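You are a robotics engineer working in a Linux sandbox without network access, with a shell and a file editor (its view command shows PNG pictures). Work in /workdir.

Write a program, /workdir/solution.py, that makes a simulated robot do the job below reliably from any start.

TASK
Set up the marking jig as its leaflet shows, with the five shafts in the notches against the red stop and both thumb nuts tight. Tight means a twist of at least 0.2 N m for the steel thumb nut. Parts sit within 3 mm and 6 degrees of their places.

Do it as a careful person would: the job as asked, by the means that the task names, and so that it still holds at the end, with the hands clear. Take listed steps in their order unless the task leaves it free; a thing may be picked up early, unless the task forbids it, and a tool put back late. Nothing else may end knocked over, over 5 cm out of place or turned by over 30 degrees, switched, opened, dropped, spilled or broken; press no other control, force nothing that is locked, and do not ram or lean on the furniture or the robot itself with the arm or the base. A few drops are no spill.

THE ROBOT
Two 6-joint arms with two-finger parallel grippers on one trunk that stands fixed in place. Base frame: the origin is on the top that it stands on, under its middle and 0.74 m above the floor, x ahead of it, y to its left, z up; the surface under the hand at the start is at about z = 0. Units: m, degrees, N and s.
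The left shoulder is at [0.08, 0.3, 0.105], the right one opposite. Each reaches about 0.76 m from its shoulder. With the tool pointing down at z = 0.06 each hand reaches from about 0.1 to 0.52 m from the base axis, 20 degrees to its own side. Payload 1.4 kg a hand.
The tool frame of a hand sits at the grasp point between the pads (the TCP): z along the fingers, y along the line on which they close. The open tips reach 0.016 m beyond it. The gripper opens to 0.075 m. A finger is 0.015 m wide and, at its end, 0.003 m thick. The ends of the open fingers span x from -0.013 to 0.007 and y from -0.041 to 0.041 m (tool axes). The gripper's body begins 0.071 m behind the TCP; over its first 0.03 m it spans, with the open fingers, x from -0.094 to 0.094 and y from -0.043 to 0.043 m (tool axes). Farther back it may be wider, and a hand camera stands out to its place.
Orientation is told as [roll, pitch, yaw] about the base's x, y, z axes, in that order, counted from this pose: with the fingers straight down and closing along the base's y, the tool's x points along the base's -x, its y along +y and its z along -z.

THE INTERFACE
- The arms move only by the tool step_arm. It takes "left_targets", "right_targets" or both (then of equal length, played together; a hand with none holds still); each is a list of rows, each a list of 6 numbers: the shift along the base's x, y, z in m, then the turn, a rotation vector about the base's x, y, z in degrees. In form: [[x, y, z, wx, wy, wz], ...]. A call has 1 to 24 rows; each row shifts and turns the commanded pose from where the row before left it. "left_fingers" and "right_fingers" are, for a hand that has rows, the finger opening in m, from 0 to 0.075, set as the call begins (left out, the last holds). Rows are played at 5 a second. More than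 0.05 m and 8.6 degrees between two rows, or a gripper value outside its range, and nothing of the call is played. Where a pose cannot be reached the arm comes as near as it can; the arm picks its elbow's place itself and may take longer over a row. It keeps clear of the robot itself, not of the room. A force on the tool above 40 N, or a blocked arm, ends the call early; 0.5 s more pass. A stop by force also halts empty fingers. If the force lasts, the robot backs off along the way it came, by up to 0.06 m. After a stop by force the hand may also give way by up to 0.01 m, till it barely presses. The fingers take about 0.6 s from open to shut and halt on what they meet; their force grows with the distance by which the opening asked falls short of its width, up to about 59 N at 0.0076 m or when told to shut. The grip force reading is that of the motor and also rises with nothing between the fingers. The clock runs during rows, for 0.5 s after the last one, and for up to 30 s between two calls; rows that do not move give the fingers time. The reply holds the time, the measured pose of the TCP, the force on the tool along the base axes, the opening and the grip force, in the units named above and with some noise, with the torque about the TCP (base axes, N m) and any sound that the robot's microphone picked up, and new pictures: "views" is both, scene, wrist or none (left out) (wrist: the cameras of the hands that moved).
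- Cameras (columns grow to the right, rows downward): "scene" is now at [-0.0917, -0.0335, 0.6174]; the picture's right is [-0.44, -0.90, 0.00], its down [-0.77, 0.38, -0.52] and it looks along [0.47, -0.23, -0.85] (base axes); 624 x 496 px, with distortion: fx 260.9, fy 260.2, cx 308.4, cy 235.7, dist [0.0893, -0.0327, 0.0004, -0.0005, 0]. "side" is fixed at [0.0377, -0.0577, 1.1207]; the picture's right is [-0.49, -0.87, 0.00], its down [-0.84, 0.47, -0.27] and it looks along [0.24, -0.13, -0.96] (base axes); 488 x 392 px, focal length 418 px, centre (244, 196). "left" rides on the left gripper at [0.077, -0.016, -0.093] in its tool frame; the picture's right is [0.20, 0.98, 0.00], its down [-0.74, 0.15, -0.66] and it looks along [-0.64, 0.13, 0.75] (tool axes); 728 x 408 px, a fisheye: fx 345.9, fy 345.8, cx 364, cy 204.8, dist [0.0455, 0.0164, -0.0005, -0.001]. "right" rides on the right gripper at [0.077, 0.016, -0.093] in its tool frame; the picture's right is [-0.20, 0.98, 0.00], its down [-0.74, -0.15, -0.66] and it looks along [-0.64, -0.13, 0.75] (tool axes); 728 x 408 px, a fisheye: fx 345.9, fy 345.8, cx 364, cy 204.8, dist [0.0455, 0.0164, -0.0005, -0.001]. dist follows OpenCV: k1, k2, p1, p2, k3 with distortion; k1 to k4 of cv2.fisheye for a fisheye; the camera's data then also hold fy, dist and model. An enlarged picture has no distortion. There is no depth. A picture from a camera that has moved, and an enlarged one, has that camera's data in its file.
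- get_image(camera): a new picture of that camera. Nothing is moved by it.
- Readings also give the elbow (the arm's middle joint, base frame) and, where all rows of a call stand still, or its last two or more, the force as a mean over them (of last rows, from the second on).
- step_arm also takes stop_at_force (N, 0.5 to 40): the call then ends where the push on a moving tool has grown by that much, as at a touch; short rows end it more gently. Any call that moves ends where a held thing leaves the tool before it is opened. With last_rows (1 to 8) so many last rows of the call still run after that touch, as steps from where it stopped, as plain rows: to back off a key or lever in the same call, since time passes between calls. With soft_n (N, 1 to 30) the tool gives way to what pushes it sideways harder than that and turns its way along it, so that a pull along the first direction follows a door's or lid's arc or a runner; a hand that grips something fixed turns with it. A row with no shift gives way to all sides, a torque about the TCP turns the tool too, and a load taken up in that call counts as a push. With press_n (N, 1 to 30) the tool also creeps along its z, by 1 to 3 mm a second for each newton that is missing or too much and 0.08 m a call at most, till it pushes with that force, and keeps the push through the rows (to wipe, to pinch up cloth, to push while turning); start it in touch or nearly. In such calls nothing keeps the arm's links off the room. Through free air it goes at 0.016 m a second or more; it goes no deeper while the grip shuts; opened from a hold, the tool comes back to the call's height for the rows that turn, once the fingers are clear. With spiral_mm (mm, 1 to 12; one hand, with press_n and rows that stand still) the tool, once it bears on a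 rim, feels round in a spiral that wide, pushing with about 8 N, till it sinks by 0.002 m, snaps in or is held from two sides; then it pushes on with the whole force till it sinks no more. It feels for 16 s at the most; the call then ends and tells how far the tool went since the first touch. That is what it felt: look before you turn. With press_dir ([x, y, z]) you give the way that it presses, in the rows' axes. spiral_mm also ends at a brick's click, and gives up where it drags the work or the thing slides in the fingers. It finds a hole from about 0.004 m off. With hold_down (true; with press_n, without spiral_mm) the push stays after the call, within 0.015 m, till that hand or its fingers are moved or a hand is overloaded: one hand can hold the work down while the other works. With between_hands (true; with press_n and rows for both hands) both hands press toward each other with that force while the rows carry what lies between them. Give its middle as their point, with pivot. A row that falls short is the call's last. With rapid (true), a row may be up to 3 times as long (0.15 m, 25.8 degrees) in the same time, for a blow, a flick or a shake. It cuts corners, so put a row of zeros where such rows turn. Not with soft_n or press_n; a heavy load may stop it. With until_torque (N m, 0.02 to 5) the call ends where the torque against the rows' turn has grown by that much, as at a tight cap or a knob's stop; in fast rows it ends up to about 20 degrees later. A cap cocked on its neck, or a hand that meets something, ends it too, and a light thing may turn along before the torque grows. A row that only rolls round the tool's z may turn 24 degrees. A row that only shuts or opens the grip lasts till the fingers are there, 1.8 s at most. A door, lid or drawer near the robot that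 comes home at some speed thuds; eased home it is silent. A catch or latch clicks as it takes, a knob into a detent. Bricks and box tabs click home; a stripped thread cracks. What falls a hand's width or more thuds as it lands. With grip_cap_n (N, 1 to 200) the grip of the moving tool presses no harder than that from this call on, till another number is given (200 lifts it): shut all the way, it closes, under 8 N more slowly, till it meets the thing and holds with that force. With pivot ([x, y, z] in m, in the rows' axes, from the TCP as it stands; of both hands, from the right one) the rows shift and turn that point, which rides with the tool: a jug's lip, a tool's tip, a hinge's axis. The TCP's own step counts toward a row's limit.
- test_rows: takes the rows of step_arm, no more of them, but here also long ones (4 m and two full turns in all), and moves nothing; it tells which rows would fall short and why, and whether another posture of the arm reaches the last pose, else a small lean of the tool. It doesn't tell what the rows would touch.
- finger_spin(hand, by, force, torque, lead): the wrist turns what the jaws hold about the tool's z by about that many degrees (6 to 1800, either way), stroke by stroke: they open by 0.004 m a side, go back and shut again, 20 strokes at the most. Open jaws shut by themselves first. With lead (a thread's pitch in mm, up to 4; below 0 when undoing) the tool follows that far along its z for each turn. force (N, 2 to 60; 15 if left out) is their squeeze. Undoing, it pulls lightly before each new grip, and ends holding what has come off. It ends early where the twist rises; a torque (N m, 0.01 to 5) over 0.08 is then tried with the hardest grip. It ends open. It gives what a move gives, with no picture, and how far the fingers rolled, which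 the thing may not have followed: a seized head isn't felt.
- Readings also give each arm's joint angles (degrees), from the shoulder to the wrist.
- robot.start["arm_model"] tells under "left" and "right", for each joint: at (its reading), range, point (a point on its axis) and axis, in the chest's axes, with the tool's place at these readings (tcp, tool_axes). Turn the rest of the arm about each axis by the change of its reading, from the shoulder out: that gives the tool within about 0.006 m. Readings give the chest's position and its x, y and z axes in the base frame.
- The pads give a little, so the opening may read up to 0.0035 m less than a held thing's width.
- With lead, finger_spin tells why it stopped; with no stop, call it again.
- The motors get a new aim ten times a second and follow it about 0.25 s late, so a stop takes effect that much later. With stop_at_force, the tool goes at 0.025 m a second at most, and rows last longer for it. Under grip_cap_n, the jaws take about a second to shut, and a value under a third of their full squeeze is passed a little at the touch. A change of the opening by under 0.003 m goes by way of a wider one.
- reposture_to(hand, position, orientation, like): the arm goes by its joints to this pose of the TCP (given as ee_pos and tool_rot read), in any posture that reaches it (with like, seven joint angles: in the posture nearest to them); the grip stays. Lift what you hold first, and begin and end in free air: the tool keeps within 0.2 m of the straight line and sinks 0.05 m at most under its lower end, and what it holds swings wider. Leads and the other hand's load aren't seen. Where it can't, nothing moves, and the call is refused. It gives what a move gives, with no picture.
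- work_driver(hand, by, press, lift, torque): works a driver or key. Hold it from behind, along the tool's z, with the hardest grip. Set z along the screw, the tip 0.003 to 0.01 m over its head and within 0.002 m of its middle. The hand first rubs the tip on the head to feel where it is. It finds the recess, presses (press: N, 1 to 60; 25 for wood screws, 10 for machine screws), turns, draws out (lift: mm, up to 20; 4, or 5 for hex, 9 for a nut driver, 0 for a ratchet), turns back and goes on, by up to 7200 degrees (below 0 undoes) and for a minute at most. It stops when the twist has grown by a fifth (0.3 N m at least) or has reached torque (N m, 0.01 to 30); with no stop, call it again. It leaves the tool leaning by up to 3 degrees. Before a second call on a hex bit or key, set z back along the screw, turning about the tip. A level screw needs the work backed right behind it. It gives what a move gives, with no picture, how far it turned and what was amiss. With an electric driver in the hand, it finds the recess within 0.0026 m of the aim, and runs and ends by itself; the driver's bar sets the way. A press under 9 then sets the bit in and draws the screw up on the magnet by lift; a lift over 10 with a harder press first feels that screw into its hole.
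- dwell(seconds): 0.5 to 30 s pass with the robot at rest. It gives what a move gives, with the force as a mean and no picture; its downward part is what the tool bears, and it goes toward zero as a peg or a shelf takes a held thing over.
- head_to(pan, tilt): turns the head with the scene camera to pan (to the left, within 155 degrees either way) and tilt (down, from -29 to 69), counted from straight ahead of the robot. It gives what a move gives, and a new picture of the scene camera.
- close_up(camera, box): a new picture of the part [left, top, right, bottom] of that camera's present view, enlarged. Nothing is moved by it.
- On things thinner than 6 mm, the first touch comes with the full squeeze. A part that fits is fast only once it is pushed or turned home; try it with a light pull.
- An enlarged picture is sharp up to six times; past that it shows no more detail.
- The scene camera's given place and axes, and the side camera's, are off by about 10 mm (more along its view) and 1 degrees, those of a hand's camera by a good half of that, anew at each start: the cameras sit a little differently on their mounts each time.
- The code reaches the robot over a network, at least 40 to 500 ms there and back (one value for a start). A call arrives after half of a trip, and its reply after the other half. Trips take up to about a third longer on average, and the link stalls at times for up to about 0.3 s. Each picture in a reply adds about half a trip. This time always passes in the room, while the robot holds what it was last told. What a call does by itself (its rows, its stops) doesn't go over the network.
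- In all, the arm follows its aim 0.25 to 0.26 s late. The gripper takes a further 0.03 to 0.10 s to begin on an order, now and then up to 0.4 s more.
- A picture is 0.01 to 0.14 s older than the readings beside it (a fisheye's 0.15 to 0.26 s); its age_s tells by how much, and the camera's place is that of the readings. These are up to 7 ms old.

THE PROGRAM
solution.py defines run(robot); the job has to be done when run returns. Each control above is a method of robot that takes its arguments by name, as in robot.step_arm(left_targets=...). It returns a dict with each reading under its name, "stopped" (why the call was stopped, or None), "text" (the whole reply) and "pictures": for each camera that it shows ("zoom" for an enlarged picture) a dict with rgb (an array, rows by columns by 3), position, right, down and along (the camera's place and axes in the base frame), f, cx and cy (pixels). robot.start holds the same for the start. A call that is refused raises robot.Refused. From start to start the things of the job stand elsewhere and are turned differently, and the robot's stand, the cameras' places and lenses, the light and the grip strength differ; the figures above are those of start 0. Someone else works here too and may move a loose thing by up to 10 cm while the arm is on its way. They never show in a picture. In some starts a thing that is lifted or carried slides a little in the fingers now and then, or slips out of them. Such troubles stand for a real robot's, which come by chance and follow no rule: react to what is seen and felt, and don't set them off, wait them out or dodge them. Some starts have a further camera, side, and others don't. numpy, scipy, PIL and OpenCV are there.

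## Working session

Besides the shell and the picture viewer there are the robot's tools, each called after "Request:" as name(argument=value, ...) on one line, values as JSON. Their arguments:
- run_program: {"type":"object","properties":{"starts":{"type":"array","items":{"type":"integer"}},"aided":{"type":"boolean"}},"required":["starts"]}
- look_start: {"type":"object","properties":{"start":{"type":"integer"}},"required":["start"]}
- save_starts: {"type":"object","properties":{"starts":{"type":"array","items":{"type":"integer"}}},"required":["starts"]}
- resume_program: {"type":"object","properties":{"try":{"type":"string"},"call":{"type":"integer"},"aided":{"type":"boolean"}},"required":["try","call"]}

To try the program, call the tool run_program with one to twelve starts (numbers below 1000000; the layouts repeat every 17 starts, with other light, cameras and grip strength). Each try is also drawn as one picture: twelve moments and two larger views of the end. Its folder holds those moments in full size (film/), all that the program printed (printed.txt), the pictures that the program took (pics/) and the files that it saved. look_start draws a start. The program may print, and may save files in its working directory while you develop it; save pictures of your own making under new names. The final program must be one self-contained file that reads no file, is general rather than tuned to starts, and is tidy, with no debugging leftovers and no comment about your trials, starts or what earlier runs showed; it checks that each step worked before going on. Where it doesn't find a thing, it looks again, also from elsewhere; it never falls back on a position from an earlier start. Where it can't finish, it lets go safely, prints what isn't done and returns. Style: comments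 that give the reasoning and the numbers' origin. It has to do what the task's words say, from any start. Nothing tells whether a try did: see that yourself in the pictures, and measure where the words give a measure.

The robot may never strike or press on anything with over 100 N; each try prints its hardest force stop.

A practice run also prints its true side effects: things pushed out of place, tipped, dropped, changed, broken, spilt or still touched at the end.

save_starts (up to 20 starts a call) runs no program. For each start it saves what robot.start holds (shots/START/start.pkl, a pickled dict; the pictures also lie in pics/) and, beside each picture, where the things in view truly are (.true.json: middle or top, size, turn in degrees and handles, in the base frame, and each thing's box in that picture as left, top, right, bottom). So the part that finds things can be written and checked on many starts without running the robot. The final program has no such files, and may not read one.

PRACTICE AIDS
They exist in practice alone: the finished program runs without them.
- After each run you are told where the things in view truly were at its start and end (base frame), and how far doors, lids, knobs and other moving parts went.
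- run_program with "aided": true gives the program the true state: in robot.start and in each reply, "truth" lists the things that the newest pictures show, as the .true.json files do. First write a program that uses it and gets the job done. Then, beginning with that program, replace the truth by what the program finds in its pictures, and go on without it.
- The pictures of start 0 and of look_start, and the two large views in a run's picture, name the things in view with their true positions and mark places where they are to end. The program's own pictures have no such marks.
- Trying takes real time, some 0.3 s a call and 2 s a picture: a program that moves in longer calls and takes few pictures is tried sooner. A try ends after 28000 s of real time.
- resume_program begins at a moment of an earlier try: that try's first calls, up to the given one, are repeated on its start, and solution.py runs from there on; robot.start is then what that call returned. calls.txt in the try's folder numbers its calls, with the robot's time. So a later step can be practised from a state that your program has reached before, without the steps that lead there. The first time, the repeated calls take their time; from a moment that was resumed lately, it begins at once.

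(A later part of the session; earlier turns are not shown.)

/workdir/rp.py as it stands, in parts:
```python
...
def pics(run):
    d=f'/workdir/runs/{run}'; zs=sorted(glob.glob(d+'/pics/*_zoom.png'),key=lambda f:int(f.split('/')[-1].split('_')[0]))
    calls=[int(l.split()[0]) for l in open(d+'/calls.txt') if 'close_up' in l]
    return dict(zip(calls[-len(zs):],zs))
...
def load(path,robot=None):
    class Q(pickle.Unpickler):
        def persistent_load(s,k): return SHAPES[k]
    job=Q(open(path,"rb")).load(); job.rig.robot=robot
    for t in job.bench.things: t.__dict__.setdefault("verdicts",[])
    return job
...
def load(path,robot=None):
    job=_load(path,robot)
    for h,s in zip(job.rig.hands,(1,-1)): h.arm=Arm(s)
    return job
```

View /workdir/runs/033_start70/film.png

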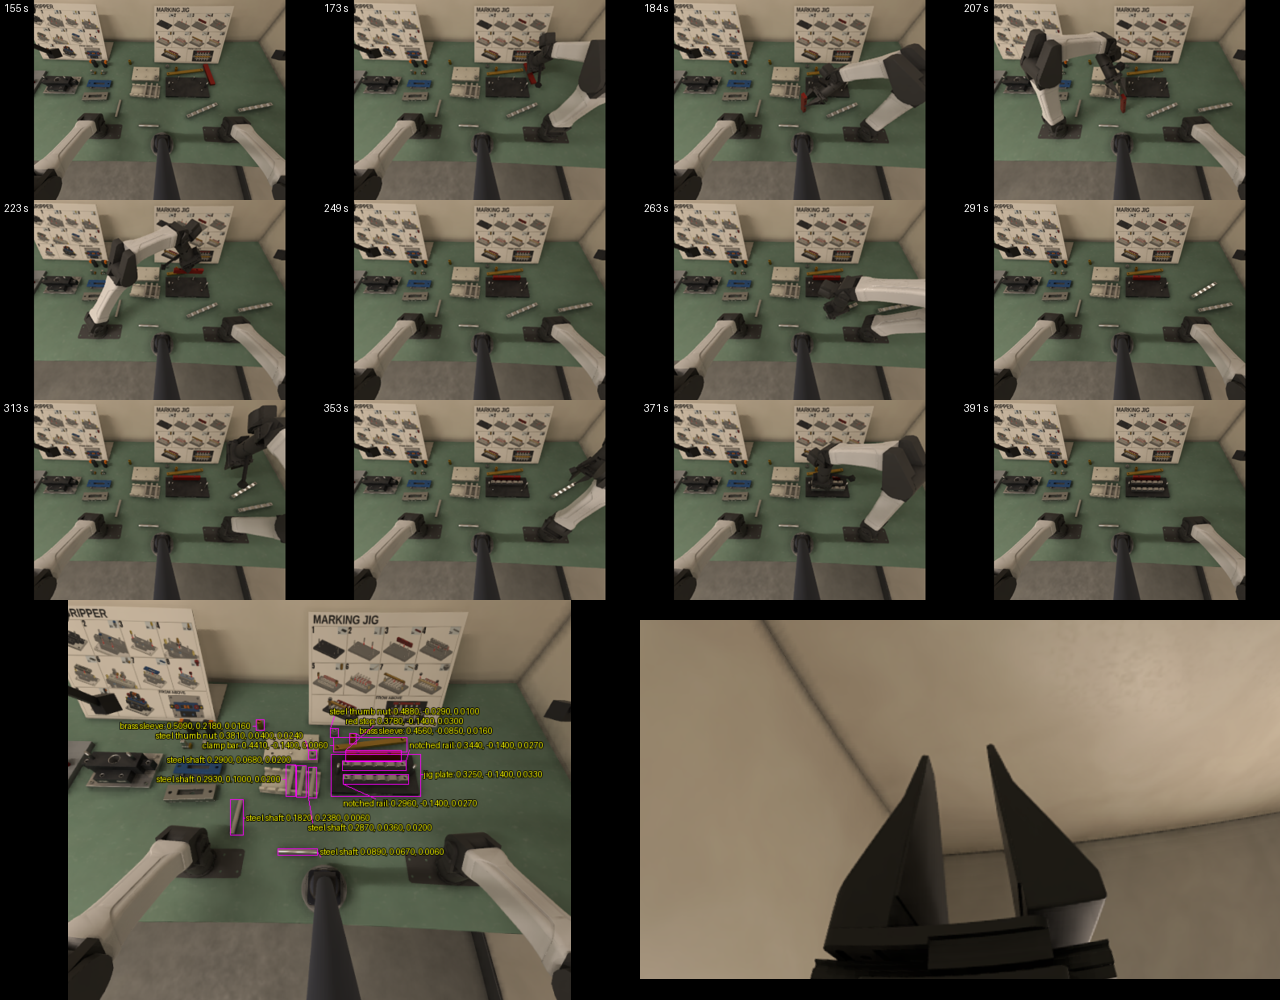

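Request:
run_program(starts=[85,86,87,88,89,90,91,92,93,94], aided=false)

```text
start 85: the program ran to its end; ended at 1189 s after 638 calls; force stops 0; side effects: none; picture: runs/034_start85/film.png
truly, at the start (base frame, m): jig plate middle [0.31, -0.259, 0.033], turned 85.0 degrees; locating dowel middle [0.392, 0.063, 0.021], turned -90.0 degrees; brass sleeve middle [0.2, -0.19, 0.016], turned -47.0 degrees; notched rail middle [0.176, -0.466, 0.011], turned -101.0 degrees; locating dowel middle [0.448, 0.063, 0.021], turned -90.0 degrees; brass sleeve middle [0.423, -0.124, 0.016], turned 50.0 degrees; notched rail middle [0.325, -0.51, 0.011], turned -111.0 degrees; red stop middle [0.402, -0.536, 0.014], turned -83.0 degrees; clamp bar middle [0.422, -0.271, 0.006], turned -88.0 degrees; steel shaft middle [0.369, 0.157, 0.006], turned 67.0 degrees; steel shaft middle [0.286, 0.032, 0.02], turned -94.0 degrees; steel shaft middle [0.136, 0.019, 0.006], turned -18.0 degrees; steel shaft middle [0.282, -0.032, 0.02], turned -94.0 degrees; steel shaft middle [0.153, -0.124, 0.006], turned 58.0 degrees; steel thumb nut middle [0.368, -0.097, 0.01], turned 133.0 degrees; steel thumb nut middle [0.451, -0.009, 0.024], turned 157.0 degrees
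truly, at the end (base frame, m): jig plate middle [0.31, -0.258, 0.033], turned 85.0 degrees; locating dowel middle [0.253, -0.299, 0.022], turned -15.0 degrees; brass sleeve middle [0.323, -0.156, 0.032], turned -143.0 degrees; notched rail middle [0.291, -0.257, 0.027], turned 86.0 degrees; locating dowel middle [0.261, -0.209, 0.022], turned 79.0 degrees; brass sleeve middle [0.307, -0.363, 0.032], turned -22.0 degrees; notched rail middle [0.339, -0.261, 0.027], turned 85.0 degrees; red stop middle [0.257, -0.254, 0.03], turned 85.0 degrees; clamp bar middle [0.315, -0.259, 0.051], turned -95.0 degrees; steel shaft middle [0.32, -0.195, 0.039], turned -94.0 degrees; steel shaft middle [0.315, -0.259, 0.039], turned -94.0 degrees; steel shaft middle [0.309, -0.323, 0.039], turned -94.0 degrees; steel shaft middle [0.311, -0.291, 0.039], turned -94.0 degrees; steel shaft middle [0.318, -0.227, 0.039], turned 86.0 degrees; steel thumb nut middle [0.307, -0.362, 0.067], turned 14.0 degrees; steel thumb nut middle [0.323, -0.155, 0.067], turned -39.0 degrees
The jig is set up and both nuts are tight.

start 86: the program ran to its end; ended at 1300 s after 736 calls; force stops 0; side effects: none; picture: runs/034_start86/film.png
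truly, at the start (base frame, m): jig plate middle [0.383, -0.01, 0.033], turned 179.0 degrees; locating dowel middle [0.394, 0.365, 0.021], turned -87.0 degrees; brass sleeve middle [0.349, 0.131, 0.016], turned -150.0 degrees; notched rail middle [0.07, -0.155, 0.011], turned 165.0 degrees; locating dowel middle [0.449, 0.367, 0.021], turned -87.0 degrees; brass sleeve middle [0.517, 0.293, 0.016], turned 12.0 degrees; notched rail middle [0.305, -0.206, 0.011], turned 50.0 degrees; red stop middle [0.49, -0.185, 0.014], turned -84.0 degrees; clamp bar middle [0.183, 0.054, 0.006], turned -108.0 degrees; steel shaft middle [0.303, 0.361, 0.02], turned -100.0 degrees; steel shaft middle [0.294, 0.446, 0.006], turned -20.0 degrees; steel shaft middle [0.291, 0.298, 0.02], turned -100.0 degrees; steel shaft middle [0.286, 0.267, 0.02], turned -100.0 degrees; steel shaft middle [0.159, 0.246, 0.006], turned -171.0 degrees; steel thumb nut middle [0.324, 0.191, 0.01], turned -178.0 degrees; steel thumb nut middle [0.448, 0.181, 0.01], turned 167.0 degrees
truly, at the end (base frame, m): jig plate middle [0.383, -0.01, 0.033], turned 179.0 degrees; locating dowel middle [0.426, -0.064, 0.022], turned 32.0 degrees; brass sleeve middle [0.487, -0.007, 0.032], turned 126.0 degrees; notched rail middle [0.383, 0.019, 0.027], turned 179.0 degrees; locating dowel middle [0.337, -0.062, 0.022], turned -156.0 degrees; brass sleeve middle [0.278, -0.002, 0.032], turned -163.0 degrees; notched rail middle [0.382, -0.029, 0.027], turned -1.0 degrees; red stop middle [0.382, -0.064, 0.03], turned 179.0 degrees; clamp bar middle [0.383, -0.005, 0.051], turned 178.0 degrees; steel shaft middle [0.447, -0.008, 0.039], turned 179.0 degrees; steel shaft middle [0.351, -0.005, 0.039], turned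 179.0 degrees; steel shaft middle [0.415, -0.007, 0.039], turned 179.0 degrees; steel shaft middle [0.383, -0.006, 0.039], turned 179.0 degrees; steel shaft middle [0.319, -0.004, 0.039], turned 179.0 degrees; steel thumb nut middle [0.279, -0.002, 0.067], turned 102.0 degrees; steel thumb nut middle [0.487, -0.007, 0.067], turned 114.0 degrees
The jig is set up and both nuts are tight.

start 87: the program ran to its end; ended at 1514 s after 735 calls; force stops 0; side effects: none; picture: runs/034_start87/film.png
truly, at the start (base frame, m): jig plate middle [0.325, -0.14, 0.033], turned -90.0 degrees; locating dowel middle [0.392, 0.163, 0.021], turned -90.0 degrees; brass sleeve middle [0.456, -0.085, 0.016], turned -23.0 degrees; notched rail middle [0.177, -0.208, 0.011], turned 115.0 degrees; locating dowel middle [0.448, 0.163, 0.021], turned -90.0 degrees; brass sleeve middle [0.509, 0.218, 0.016], turned 93.0 degrees; notched rail middle [0.201, -0.474, 0.011], turned 103.0 degrees; red stop middle [0.435, -0.396, 0.014], turned 110.0 degrees; clamp bar middle [0.441, -0.14, 0.006], turned 99.0 degrees; steel shaft middle [0.089, 0.067, 0.006], turned -1.0 degrees; steel shaft middle [0.182, 0.238, 0.006], turned -93.0 degrees; steel shaft middle [0.293, 0.1, 0.02], turned -95.0 degrees; steel shaft middle [0.29, 0.068, 0.02], turned -95.0 degrees; steel shaft middle [0.287, 0.036, 0.02], turned -95.0 degrees; steel thumb nut middle [0.381, 0.039, 0.024], turned 57.0 degrees; steel thumb nut middle [0.488, -0.029, 0.01], turned 55.0 degrees
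truly, at the end (base frame, m): jig plate middle [0.325, -0.14, 0.033], turned -90.0 degrees; locating dowel middle [0.378, -0.095, 0.022], turned -164.0 degrees; brass sleeve middle [0.32, -0.035, 0.032], turned -50.0 degrees; notched rail middle [0.296, -0.14, 0.027], turned 90.0 degrees; locating dowel middle [0.378, -0.185, 0.022], turned -101.0 degrees; brass sleeve middle [0.319, -0.243, 0.032], turned 21.0 degrees; notched rail middle [0.344, -0.14, 0.027], turned -90.0 degrees; red stop middle [0.379, -0.14, 0.03], turned -90.0 degrees; clamp bar middle [0.32, -0.14, 0.051], turned 90.0 degrees; steel shaft middle [0.321, -0.172, 0.039], turned -90.0 degrees; steel shaft middle [0.321, -0.204, 0.039], turned 90.0 degrees; steel shaft middle [0.321, -0.14, 0.039], turned 90.0 degrees; steel shaft middle [0.321, -0.108, 0.039], turned -90.0 degrees; steel shaft middle [0.321, -0.076, 0.039], turned -90.0 degrees; steel thumb nut middle [0.32, -0.036, 0.067], turned -61.0 degrees; steel thumb nut middle [0.32, -0.244, 0.067], turned 144.0 degrees
The jig is set up and both nuts are tight.

start 88: the program ran to its end; ended at 1137 s after 619 calls; force stops 0; side effects: none; picture: runs/034_start88/film.png
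truly, at the start (base frame, m): jig plate middle [0.325, 0.06, 0.033], turned -90.0 degrees; locating dowel middle [0.406, 0.352, 0.021], turned -90.0 degrees; brass sleeve middle [0.331, 0.217, 0.016], turned 122.0 degrees; notched rail middle [0.198, -0.213, 0.011], turned 46.0 degrees; locating dowel middle [0.462, 0.352, 0.021], turned -90.0 degrees; brass sleeve middle [0.5, 0.428, 0.016], turned 71.0 degrees; notched rail middle [0.305, -0.228, 0.011], turned -87.0 degrees; red stop middle [0.381, -0.224, 0.014], turned -98.0 degrees; clamp bar middle [0.452, -0.012, 0.006], turned -92.0 degrees; steel shaft middle [0.346, 0.347, 0.006], turned -173.0 degrees; steel shaft middle [0.28, 0.337, 0.02], turned -90.0 degrees; steel shaft middle [0.232, 0.305, 0.018], turned 93.0 degrees; steel shaft middle [0.28, 0.273, 0.02], turned -90.0 degrees; steel shaft middle [0.198, 0.071, 0.006], turned -139.0 degrees; steel thumb nut middle [0.389, 0.252, 0.024], turned 170.0 degrees; steel thumb nut middle [0.492, 0.19, 0.011], turned -105.0 degrees
truly, at the end (base frame, m): jig plate middle [0.324, 0.06, 0.033], turned -91.0 degrees; locating dowel middle [0.378, 0.105, 0.022], turned -124.0 degrees; brass sleeve middle [0.318, -0.044, 0.032], turned 144.0 degrees; notched rail middle [0.295, 0.06, 0.027], turned 89.0 degrees; locating dowel middle [0.377, 0.015, 0.022], turned -142.0 degrees; brass sleeve middle [0.32, 0.164, 0.032], turned 52.0 degrees; notched rail middle [0.343, 0.06, 0.027], turned -90.0 degrees; red stop middle [0.378, 0.06, 0.03], turned -91.0 degrees; clamp bar middle [0.319, 0.061, 0.051], turned -91.0 degrees; steel shaft middle [0.319, 0.028, 0.039], turned 89.0 degrees; steel shaft middle [0.32, 0.06, 0.039], turned -91.0 degrees;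 steel shaft middle [0.32, -0.004, 0.039], turned 89.0 degrees; steel shaft middle [0.321, 0.092, 0.039], turned -91.0 degrees; steel shaft middle [0.321, 0.124, 0.039], turned -91.0 degrees; steel thumb nut middle [0.32, 0.164, 0.067], turned 127.0 degrees; steel thumb nut middle [0.318, -0.044, 0.067], turned -73.0 degrees
At the nut: the move was stopped: stopped in row 18 (right hand): the arm was blocked (forearm on something outside); the commanded pose is now the measured one.
The jig is set up and both nuts are tight.

start 89: the program ran to its end; ended at 1253 s after 666 calls; force stops 0; side effects: none; picture: runs/034_start89/film.png
truly, at the start (base frame, m): jig plate middle [0.257, 0.047, 0.033], turned 178.0 degrees; locating dowel middle [0.398, 0.398, 0.021], turned -82.0 degrees; brass sleeve middle [0.502, 0.336, 0.016], turned -37.0 degrees; notched rail middle [0.346, -0.199, 0.011], turned 113.0 degrees; locating dowel middle [0.453, 0.405, 0.021], turned -82.0 degrees; brass sleeve middle [0.322, 0.437, 0.016], turned -153.0 degrees; notched rail middle [0.114, -0.139, 0.011], turned -56.0 degrees; red stop middle [0.438, -0.18, 0.014], turned -96.0 degrees; clamp bar middle [0.431, 0.037, 0.006], turned -83.0 degrees; steel shaft middle [0.29, 0.365, 0.02], turned -94.0 degrees; steel shaft middle [0.288, 0.333, 0.02], turned -94.0 degrees; steel shaft middle [0.169, 0.283, 0.006], turned 49.0 degrees; steel shaft middle [0.283, 0.269, 0.02], turned -94.0 degrees; steel shaft middle [0.178, 0.179, 0.006], turned -139.0 degrees; steel thumb nut middle [0.395, 0.243, 0.011], turned 149.0 degrees; steel thumb nut middle [0.469, 0.29, 0.024], turned 98.0 degrees
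truly, at the end (base frame, m): jig plate middle [0.257, 0.047, 0.033], turned 178.0 degrees; locating dowel middle [0.299, -0.008, 0.022], turned -171.0 degrees; brass sleeve middle [0.153, 0.056, 0.032], turned -140.0 degrees; notched rail middle [0.256, 0.028, 0.027], turned 178.0 degrees; locating dowel middle [0.209, -0.005, 0.022], turned 167.0 degrees; brass sleeve middle [0.361, 0.047, 0.032], turned 80.0 degrees; notched rail middle [0.258, 0.076, 0.027], turned -2.0 degrees; red stop middle [0.254, -0.007, 0.03], turned 178.0 degrees; clamp bar middle [0.257, 0.052, 0.051], turned -3.0 degrees; steel shaft middle [0.257, 0.051, 0.039], turned 178.0 degrees; steel shaft middle [0.289, 0.05, 0.039], turned 178.0 degrees; steel shaft middle [0.193, 0.055, 0.039], turned -2.0 degrees; steel shaft middle [0.321, 0.048, 0.039], turned 178.0 degrees; steel shaft middle [0.225, 0.052, 0.039], turned 178.0 degrees; steel thumb nut middle [0.153, 0.056, 0.067], turned 131.0 degrees; steel thumb nut middle [0.361, 0.048, 0.067], turned 32.0 degrees
The jig is set up and both nuts are tight.

start 90: the program ran to its end; ended at 1210 s after 726 calls; force stops 0; side effects: none; picture: runs/034_start90/film.png
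truly, at the start (base frame, m): jig plate middle [0.325, -0.24, 0.033], turned -90.0 degrees; locating dowel middle [0.397, 0.065, 0.021], turned -89.0 degrees; brass sleeve middle [0.436, -0.177, 0.016], turned -69.0 degrees; notched rail middle [0.146, -0.447, 0.011], turned -143.0 degrees; locating dowel middle [0.453, 0.065, 0.021], turned -89.0 degrees; brass sleeve middle [0.346, 0.071, 0.016], turned -83.0 degrees; notched rail middle [0.344, -0.478, 0.011], turned -95.0 degrees; red stop middle [0.407, -0.496, 0.014], turned -106.0 degrees; clamp bar middle [0.486, -0.304, 0.006], turned 90.0 degrees; steel shaft middle [0.291, 0.172, 0.006], turned 98.0 degrees; steel shaft middle [0.115, -0.026, 0.006], turned 136.0 degrees; steel shaft middle [0.266, 0.023, 0.02], turned -85.0 degrees; steel shaft middle [0.269, -0.008, 0.02], turned -85.0 degrees; steel shaft middle [0.272, -0.04, 0.02], turned -85.0 degrees; steel thumb nut middle [0.422, -0.059, 0.024], turned -32.0 degrees; steel thumb nut middle [0.512, -0.056, 0.015], turned -22.0 degrees
truly, at the end (base frame, m): jig plate middle [0.325, -0.24, 0.033], turned -90.0 degrees; locating dowel middle [0.378, -0.195, 0.022], turned -11.0 degrees; brass sleeve middle [0.319, -0.136, 0.032], turned -85.0 degrees; notched rail middle [0.296, -0.24, 0.027], turned 90.0 degrees; locating dowel middle [0.378, -0.285, 0.022], turned -124.0 degrees; brass sleeve middle [0.319, -0.343, 0.032], turned -148.0 degrees; notched rail middle [0.343, -0.24, 0.027], turned -90.0 degrees; red stop middle [0.379, -0.24, 0.03], turned 90.0 degrees; clamp bar middle [0.32, -0.239, 0.051], turned -90.0 degrees; steel shaft middle [0.321, -0.304, 0.039], turned -90.0 degrees; steel shaft middle [0.321, -0.176, 0.039],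 turned 90.0 degrees; steel shaft middle [0.321, -0.272, 0.039], turned -90.0 degrees; steel shaft middle [0.321, -0.24, 0.039], turned -90.0 degrees; steel shaft middle [0.321, -0.208, 0.039], turned -90.0 degrees; steel thumb nut middle [0.32, -0.136, 0.067], turned -40.0 degrees; steel thumb nut middle [0.319, -0.344, 0.067], turned -138.0 degrees
At the stop: the stop is not where it was.
The jig is set up and both nuts are tight.

start 91: the program ran to its end; ended at 1196 s after 677 calls; force stops 0; side effects: none; picture: runs/034_start91/film.png
truly, at the start (base frame, m): jig plate middle [0.325, -0.14, 0.033], turned -90.0 degrees; locating dowel middle [0.371, 0.164, 0.021], turned -86.0 degrees; brass sleeve middle [0.399, 0.205, 0.016], turned -111.0 degrees; notched rail middle [0.168, -0.174, 0.011], turned 99.0 degrees; locating dowel middle [0.427, 0.168, 0.021], turned -86.0 degrees; brass sleeve middle [0.456, 0.092, 0.03], turned -124.0 degrees; notched rail middle [0.197, -0.37, 0.011], turned -51.0 degrees; red stop middle [0.418, -0.447, 0.014], turned -137.0 degrees; clamp bar middle [0.438, -0.128, 0.006], turned -97.0 degrees; steel shaft middle [0.284, 0.258, 0.009], turned -157.0 degrees; steel shaft middle [0.279, 0.172, 0.02], turned -92.0 degrees; steel shaft middle [0.278, 0.14, 0.02], turned -92.0 degrees; steel shaft middle [0.277, 0.108, 0.02], turned -92.0 degrees; steel shaft middle [0.143, 0.037, 0.006], turned 133.0 degrees; steel thumb nut middle [0.387, 0.057, 0.024], turned 145.0 degrees; steel thumb nut middle [0.435, 0.053, 0.024], turned 94.0 degrees
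truly, at the end (base frame, m): jig plate middle [0.325, -0.14, 0.033], turned -90.0 degrees; locating dowel middle [0.378, -0.095, 0.022], turned 124.0 degrees; brass sleeve middle [0.319, -0.244, 0.032], turned 136.0 degrees; notched rail middle [0.344, -0.14, 0.027], turned 90.0 degrees; locating dowel middle [0.378, -0.185, 0.022], turned -121.0 degrees; brass sleeve middle [0.319, -0.036, 0.032], turned -68.0 degrees; notched rail middle [0.296, -0.14, 0.027], turned 90.0 degrees; red stop middle [0.379, -0.14, 0.03], turned -90.0 degrees; clamp bar middle [0.32, -0.139, 0.051], turned -90.0 degrees; steel shaft middle [0.321, -0.204, 0.039], turned 90.0 degrees; steel shaft middle [0.321, -0.076, 0.039], turned -90.0 degrees; steel shaft middle [0.32, -0.14, 0.039], turned 90.0 degrees; steel shaft middle [0.32, -0.108, 0.039], turned -90.0 degrees; steel shaft middle [0.321, -0.172, 0.039], turned 90.0 degrees; steel thumb nut middle [0.32, -0.244, 0.067], turned 99.0 degrees; steel thumb nut middle [0.32, -0.036, 0.067], turned 44.0 degrees
The jig is set up and both nuts are tight.

start 92: the program ran to its end; ended at 1164 s after 633 calls; force stops 0; side effects: none; picture: runs/034_start92/film.png
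truly, at the start (base frame, m): jig plate middle [0.264, -0.208, 0.033], turned -4.0 degrees; locating dowel middle [0.388, 0.066, 0.021], turned -92.0 degrees; brass sleeve middle [0.443, -0.247, 0.016], turned -65.0 degrees; notched rail middle [0.175, -0.497, 0.011], turned 65.0 degrees; locating dowel middle [0.444, 0.065, 0.021], turned -92.0 degrees; brass sleeve middle [0.414, 0.141, 0.016], turned -34.0 degrees; notched rail middle [0.255, -0.447, 0.011], turned -93.0 degrees; red stop middle [0.412, -0.555, 0.014], turned 95.0 degrees; clamp bar middle [0.265, -0.315, 0.006], turned 175.0 degrees; steel shaft middle [0.225, 0.116, 0.006], turned 108.0 degrees; steel shaft middle [0.082, -0.075, 0.006], turned 171.0 degrees; steel shaft middle [0.28, 0.005, 0.02], turned -90.0 degrees; steel shaft middle [0.218, -0.099, 0.006], turned -103.0 degrees; steel shaft middle [0.28, -0.059, 0.02], turned -90.0 degrees; steel thumb nut middle [0.416, -0.074, 0.024], turned 172.0 degrees; steel thumb nut middle [0.486, -0.113, 0.01], turned -153.0 degrees
truly, at the end (base frame, m): jig plate middle [0.264, -0.208, 0.033], turned -4.0 degrees; locating dowel middle [0.224, -0.152, 0.022], turned 7.0 degrees; brass sleeve middle [0.16, -0.206, 0.032], turned -79.0 degrees; notched rail middle [0.266, -0.189, 0.027], turned 176.0 degrees; locating dowel middle [0.313, -0.158, 0.022], turned 52.0 degrees; brass sleeve middle [0.367, -0.221, 0.032], turned -4.0 degrees; notched rail middle [0.262, -0.237, 0.027], turned -4.0 degrees; red stop middle [0.269, -0.154, 0.03], turned 176.0 degrees; clamp bar middle [0.264, -0.213, 0.051], turned 175.0 degrees; steel shaft middle [0.232, -0.21, 0.039], turned 176.0 degrees; steel shaft middle [0.328, -0.216, 0.039], turned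 176.0 degrees; steel shaft middle [0.264, -0.212, 0.039], turned -4.0 degrees; steel shaft middle [0.296, -0.214, 0.039], turned 176.0 degrees; steel shaft middle [0.2, -0.207, 0.039], turned -4.0 degrees; steel thumb nut middle [0.16, -0.205, 0.067], turned 148.0 degrees; steel thumb nut middle [0.368, -0.221, 0.067], turned 142.0 degrees
The jig is set up and both nuts are tight.

start 93: the program ran to its end; ended at 1445 s after 733 calls; force stops 0; side effects: none; picture: runs/034_start93/film.png
truly, at the start (base frame, m): jig plate middle [0.25, -0.298, 0.033], turned 175.0 degrees; locating dowel middle [0.377, -0.047, 0.021], turned -79.0 degrees; brass sleeve middle [0.393, 0.035, 0.016], turned -128.0 degrees; notched rail middle [0.399, -0.673, 0.011], turned 19.0 degrees; locating dowel middle [0.432, -0.037, 0.021], turned -79.0 degrees; brass sleeve middle [0.217, 0.031, 0.016], turned 120.0 degrees; notched rail middle [0.108, -0.542, 0.011], turned 117.0 degrees; red stop middle [0.305, -0.556, 0.014], turned 18.0 degrees; clamp bar middle [0.46, -0.436, 0.006], turned -83.0 degrees; steel shaft middle [0.211, -0.041, 0.02], turned -107.0 degrees; steel shaft middle [0.201, -0.072, 0.02], turned -107.0 degrees; steel shaft middle [0.192, -0.102, 0.02], turned -107.0 degrees; steel shaft middle [0.182, -0.133, 0.02], turned -107.0 degrees; steel shaft middle [0.173, -0.164, 0.02], turned -107.0 degrees; steel thumb nut middle [0.441, -0.162, 0.024], turned 81.0 degrees; steel thumb nut middle [0.468, -0.243, 0.01], turned -155.0 degrees
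truly, at the end (base frame, m): jig plate middle [0.25, -0.298, 0.033], turned 175.0 degrees; locating dowel middle [0.29, -0.355, 0.022], turned -151.0 degrees; brass sleeve middle [0.147, -0.284, 0.032], turned -81.0 degrees; notched rail middle [0.253, -0.269, 0.027], turned 175.0 degrees; locating dowel middle [0.2, -0.347, 0.022], turned -84.0 degrees; brass sleeve middle [0.354, -0.302, 0.032], turned 179.0 degrees; notched rail middle [0.248, -0.317, 0.027], turned 175.0 degrees; red stop middle [0.245, -0.352, 0.03], turned -5.0 degrees; clamp bar middle [0.251, -0.293, 0.051], turned 175.0 degrees; steel shaft middle [0.187, -0.289, 0.039], turned -5.0 degrees; steel shaft middle [0.218, -0.292, 0.039], turned -5.0 degrees; steel shaft middle [0.25, -0.294, 0.039], turned -5.0 degrees; steel shaft middle [0.282, -0.297, 0.039], turned -5.0 degrees; steel shaft middle [0.314, -0.3, 0.039], turned -5.0 degrees; steel thumb nut middle [0.146, -0.284, 0.067], turned 111.0 degrees; steel thumb nut middle [0.354, -0.302, 0.067], turned 124.0 degrees
The jig is set up and both nuts are tight.

start 94: the program ran to its end; ended at 1191 s after 637 calls; force stops 0; side effects: none; picture: runs/034_start94/film.png
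truly, at the start (base frame, m): jig plate middle [0.188, 0.045, 0.033], turned -90.0 degrees; locating dowel middle [0.387, 0.401, 0.021], turned -80.0 degrees; brass sleeve middle [0.395, 0.054, 0.016], turned -100.0 degrees; notched rail middle [0.117, -0.136, 0.011], turned 14.0 degrees; locating dowel middle [0.442, 0.411, 0.021], turned -80.0 degrees; brass sleeve middle [0.468, -0.068, 0.016], turned -68.0 degrees; notched rail middle [0.35, 0.009, 0.011], turned -95.0 degrees; red stop middle [0.495, -0.257, 0.014], turned 21.0 degrees; clamp bar middle [0.436, -0.042, 0.006], turned 87.0 degrees; steel shaft middle [0.285, 0.421, 0.006], turned -123.0 degrees; steel shaft middle [0.28, 0.337, 0.02], turned -90.0 degrees; steel shaft middle [0.18, 0.344, 0.006], turned -154.0 degrees; steel shaft middle [0.28, 0.273, 0.02], turned -90.0 degrees; steel shaft middle [0.361, 0.151, 0.006], turned -100.0 degrees; steel thumb nut middle [0.342, 0.289, 0.01], turned 173.0 degrees; steel thumb nut middle [0.456, 0.165, 0.01], turned -30.0 degrees
truly, at the end (base frame, m): jig plate middle [0.188, 0.045, 0.033], turned -90.0 degrees; locating dowel middle [0.241, 0.091, 0.022], turned -146.0 degrees; brass sleeve middle [0.182, 0.148, 0.032], turned -104.0 degrees; notched rail middle [0.159, 0.045, 0.027], turned 90.0 degrees; locating dowel middle [0.242, 0.001, 0.022], turned -146.0 degrees; brass sleeve middle [0.184, -0.059, 0.032], turned -156.0 degrees; notched rail middle [0.207, 0.045, 0.027], turned -90.0 degrees; red stop middle [0.242, 0.046, 0.03], turned 90.0 degrees; clamp bar middle [0.183, 0.045, 0.051], turned 90.0 degrees; steel shaft middle [0.184, 0.013, 0.039], turned -90.0 degrees; steel shaft middle [0.184, 0.045, 0.039], turned -90.0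 degrees; steel shaft middle [0.185, -0.019, 0.039], turned -90.0 degrees; steel shaft middle [0.184, 0.109, 0.039], turned -90.0 degrees; steel shaft middle [0.184, 0.077, 0.039], turned -90.0 degrees; steel thumb nut middle [0.184, -0.059, 0.067], turned -32.0 degrees; steel thumb nut middle [0.182, 0.149, 0.067], turned -38.0 degrees
The jig is set up and both nuts are tight.
```

```bash
cd /workdir; cp solution.py old/solution_034.py; cp -r src old/src_034; ls runs/034_start88 runs/034_start88/film | head -50; ls runs/034_start88/pics | wc -l; grep -n -i "block" runs/034_start88/calls.txt | cut -c1-400; head -5 runs/034_start88/calls.txt | cut -c1-600; df -h /workdir | tail -1
```

```text
runs/034_start88:
calls.txt
film
film.png
pics
printed.txt
solution.py

runs/034_start88/film:
00_0s.png
01_62s.png
02_97s.png
03_142s.png
04_203s.png
05_285s.png
06_356s.png
07_495s.png
08_687s.png
09_854s.png
10_1000s.png
11_1137s.png
336
1 4.8 s step_arm
2 6.1 s step_arm
3 6.2 s close_up
4 8.1 s step_arm
5 8.3 s close_up
/dev/vda        252G   12G   71G  14% /
```

View /workdir/runs/034_start88/film.png

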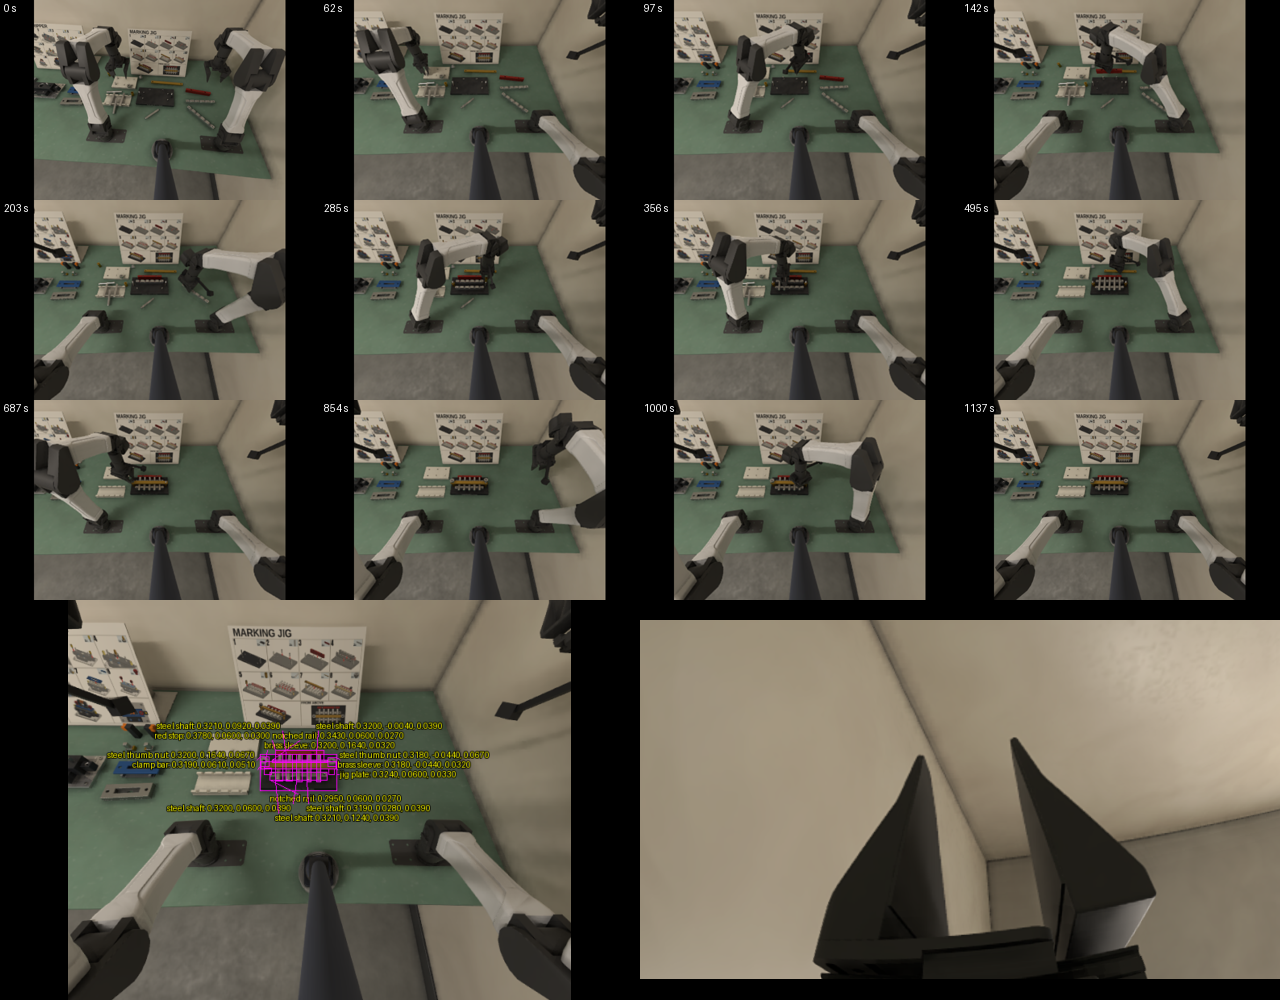

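```bash
cd /workdir; ls runs/034_start88/pics | head -6; cat runs/034_start88/pics/$(ls runs/034_start88/pics | grep json | sed -n 30p); echo; awk '$2>640 && $2<960' runs/034_start88/calls.txt | awk '{printf "%s:%s:%s ", $1,$2,substr($4,1,5)}'; echo; cat rp.py | head -40
```

```text
000_left.json
000_left.png
000_right.json
000_right.png
000_scene.json
000_scene.png
{"position": [0.3053, 0.0685, 0.1425], "right": [0.5251, 0.8507, -0.0241], "down": [0.603, -0.352, 0.716], "along": [0.6005, -0.3904, -0.6978], "f": 378.8, "cx": 363.9, "cy": 365.3, "age_s": 0.191}
396:640.4:step_ 397:641.9:step_ 398:647.5:step_ 399:649.0:step_ 400:654.5:step_ 401:654.7:close 402:656.5:step_ 403:658.0:step_ 404:663.5:step_ 405:664.8:step_ 406:670.3:step_ 407:670.5:close 408:672.3:step_ 409:674.2:step_ 410:679.7:step_ 411:681.2:step_ 412:686.7:step_ 413:686.9:close 414:688.6:step_ 415:690.1:step_ 416:695.6:step_ 417:697.1:step_ 418:702.7:step_ 419:702.9:close 420:705.0:step_ 421:710.5:step_ 422:712.0:step_ 423:717.6:step_ 424:717.8:close 425:719.5:step_ 426:721.0:step_ 427:726.6:step_ 428:728.1:step_ 429:733.6:step_ 430:733.8:close 431:735.4:step_ 432:736.5:step_ 433:738.0:step_ 434:743.6:step_ 435:745.1:step_ 436:750.6:step_ 437:750.8:close 438:752.4:step_ 439:753.9:step_ 440:760.2:step_ 441:761.7:step_ 442:767.2:step_ 443:767.4:close 444:769.2:step_ 445:770.7:step_ 446:772.0:step_ 447:773.4:step_ 448:774.8:step_ 449:774.9:close 450:777.1:step_ 451:778.2:step_ 452:779.3:step_ 453:780.4:step_ 454:781.5:step_ 455:783.0:step_ 456:784.3:step_ 457:785.6:step_ 458:805.7:step_ 459:805.9:close 460:810.2:step_ 461:810.4:close 462:814.8:step_ 463:815.9:step_ 464:817.0:step_ 465:818.5:step_ 466:820.2:step_ 467:821.3:step_ 468:821.5:close 469:827.0:step_ 470:827.2:close 471:829.2:step_ 472:829.4:close 473:831.0:step_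 474:832.1:step_ 475:833.2:step_ 476:834.3:step_ 477:835.8:step_ 478:837.5:step_ 479:839.2:step_ 480:840.5:step_ 481:842.7:step_ 482:844.0:step_ 483:849.6:step_ 484:850.9:step_ 485:854.0:step_ 486:859.3:step_ 487:859.5:close 488:861.2:step_ 489:861.4:close 490:863.2:step_ 491:864.7:step_ 492:870.2:step_ 493:871.7:step_ 494:877.4:step_ 495:877.6:close 496:879.3:step_ 497:880.4:step_ 498:881.5:step_ 499:883.0:step_ 500:888.5:step_ 501:890.0:step_ 502:895.5:step_ 503:895.7:close 504:897.5:step_ 505:898.6:step_ 506:900.1:step_ 507:905.6:step_ 508:907.1:step_ 509:912.7:step_ 510:912.9:close 511:914.6:step_ 512:915.7:step_ 513:917.2:step_ 514:922.8:step_ 515:924.3:step_ 516:929.8:step_ 517:930.0:close 518:931.7:step_ 519:932.8:step_ 520:933.9:step_ 521:935.4:step_ 522:941.0:step_ 523:942.5:step_ 524:948.0:step_ 525:948.2:close 526:950.0:step_ 527:951.1:step_ 528:952.2:step_ 529:953.7:step_ 530:959.3:step_ 
"""offline helpers: recorded pictures by call number"""
import json,glob,re,pickle,os
from lib import *
def pics(run):
    d=f'/workdir/runs/{run}'; zs=sorted(glob.glob(d+'/pics/*_zoom.png'),key=lambda f:int(f.split('/')[-1].split('_')[0]))
    calls=[int(l.split()[0]) for l in open(d+'/calls.txt') if 'close_up' in l]
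    return dict(zip(calls[-len(zs):],zs))
def loadpic(f):
    j=json.load(open(f[:-4]+'.json')); j['rgb']=cv2.imread(f)[:,:,::-1].copy(); return j
def load(path,robot=None):
    class Q(pickle.Unpickler):
        def persistent_load(s,k): return SHAPES[k]
    job=Q(open(path,"rb")).load(); job.rig.robot=robot
    for t in job.bench.things: t.__dict__.setdefault("verdicts",[])
    return job
def state(run,n):
    ns=[int(f.split('state')[-1][:-4]) for f in glob.glob(f'/workdir/runs/{run}/state*.pkl')]
    return load(f'/workdir/runs/{run}/state{max(k for k in ns if k<=n)}.pkl')
def width(run,n):
    w=None
    for l in open(f'/workdir/runs/{run}/log.txt'):
        m=re.match(r'\[(\d+) .* w([\d.]+)',l)
        if m and int(m[1])<=n: w=float(m[2])*MM
    return w
def at(job,run,n,side):
    h=job.rig.hands[side]; p=loadpic(pics(run)[n]); h.width=width(run,n)
    h.arrive(camera_pose(p)@inverse(h.nominal)); return h,View(p,h,h.mount)
def overview(job,run,n):
    """the head overview whose last tile is call n"""
    P=pics(run); head=job.rig.head
    return Overview([loadpic(P[k]) for k in range(n-9,n+1)],head,inverse(head.read))
_load=load
def load(path,robot=None):
    job=_load(path,robot)
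    for h,s in zip(job.rig.hands,(1,-1)): h.arm=Arm(s)
    return job
```

```bash
cd /workdir; grep head_to runs/034_start88/calls.txt; cat > t68.py <<'E'
from rp import *
import sys
run=sys.argv[1]; a,b=int(sys.argv[2]),int(sys.argv[3])
P=pics(run); times={int(l.split()[0]):l.split()[1] for l in open(f'runs/{run}/calls.txt')}
for n,f in P.items():
    if a<=n<=b:
        j=json.load(open(f[:-4]+'.json')); print(n,times[n],f.split('/')[-1],np.round(np.array(j['position'])*1e3),np.round(j['along'],2))
E
python3 t68.py 034_start88 440 500
```

```text
10 13.3 s head_to
588 1097.1 s head_to
443 767.4 490_zoom.png [305.  88. 173.] [ 0.09  0.65 -0.75]
449 774.9 496_zoom.png [308.  87. 172.] [ 0.08  0.65 -0.76]
459 805.9 506_zoom.png [438. 244. 197.] [ 0.43 -0.47 -0.77]
461 810.4 509_zoom.png [442. 244. 141.] [ 0.43 -0.47 -0.77]
468 821.5 516_zoom.png [440. 246. 139.] [ 0.44 -0.47 -0.77]
470 827.2 518_zoom.png [196. -40. 116.] [1.   0.03 0.02]
472 829.4 520_zoom.png [196. -41.  85.] [1.   0.03 0.01]
487 859.5 536_zoom.png [ 357. -112.  232.] [-0.34  0.63 -0.7 ]
489 861.4 538_zoom.png [ 353. -110.  197.] [-0.35  0.62 -0.71]
495 877.6 544_zoom.png [ 351. -110.  175.] [-0.32  0.63 -0.71]
```

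```bash
cd /workdir; sed -n 570,619p runs/034_start88/calls.txt | awk '{printf "%s:%s:%s ", $1,$2,substr($4,1,5)}'; echo; python3 t68.py 034_start88 560 620 | grep -v "^59[0-8]\|^589"
```

```text
570:1054.9:step_ 571:1056.4:step_ 572:1062.9:step_ 573:1064.4:step_ 574:1069.9:step_ 575:1070.1:close 576:1071.9:step_ 577:1073.0:step_ 578:1074.5:step_ 579:1075.6:step_ 580:1076.7:step_ 581:1077.7:step_ 582:1079.2:step_ 583:1080.5:step_ 584:1081.8:step_ 585:1086.3:step_ 586:1091.9:step_ 587:1095.9:step_ 588:1097.1:head_ 589:1097.4:close 590:1097.7:close 591:1098.0:close 592:1098.2:close 593:1098.5:close 594:1098.8:close 595:1099.1:close 596:1099.4:close 597:1099.7:close 598:1099.9:close 599:1107.6:step_ 600:1110.6:step_ 601:1110.8:close 602:1112.4:step_ 603:1112.6:close 604:1114.6:step_ 605:1116.1:step_ 606:1117.2:step_ 607:1118.6:step_ 608:1119.7:step_ 609:1119.9:close 610:1121.8:step_ 611:1123.2:step_ 612:1124.3:step_ 613:1125.4:step_ 614:1126.6:step_ 615:1127.7:step_ 616:1129.2:step_ 617:1130.5:step_ 618:1131.8:step_ 619:1137.2:step_ 
562 1036.0 614_zoom.png [ 351. -106.  169.] [-0.33  0.63 -0.7 ]
569 1053.2 621_zoom.png [ 350. -105.  171.] [-0.34  0.62 -0.71]
575 1070.1 628_zoom.png [ 351. -108.  165.] [-0.34  0.63 -0.7 ]
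601 1110.8 654_zoom.png [268. 108. 236.] [ 0.41  0.48 -0.78]
603 1112.6 656_zoom.png [269. 108. 202.] [ 0.42  0.48 -0.78]
609 1119.9 662_zoom.png [269. 108. 174.] [ 0.4   0.49 -0.78]
```

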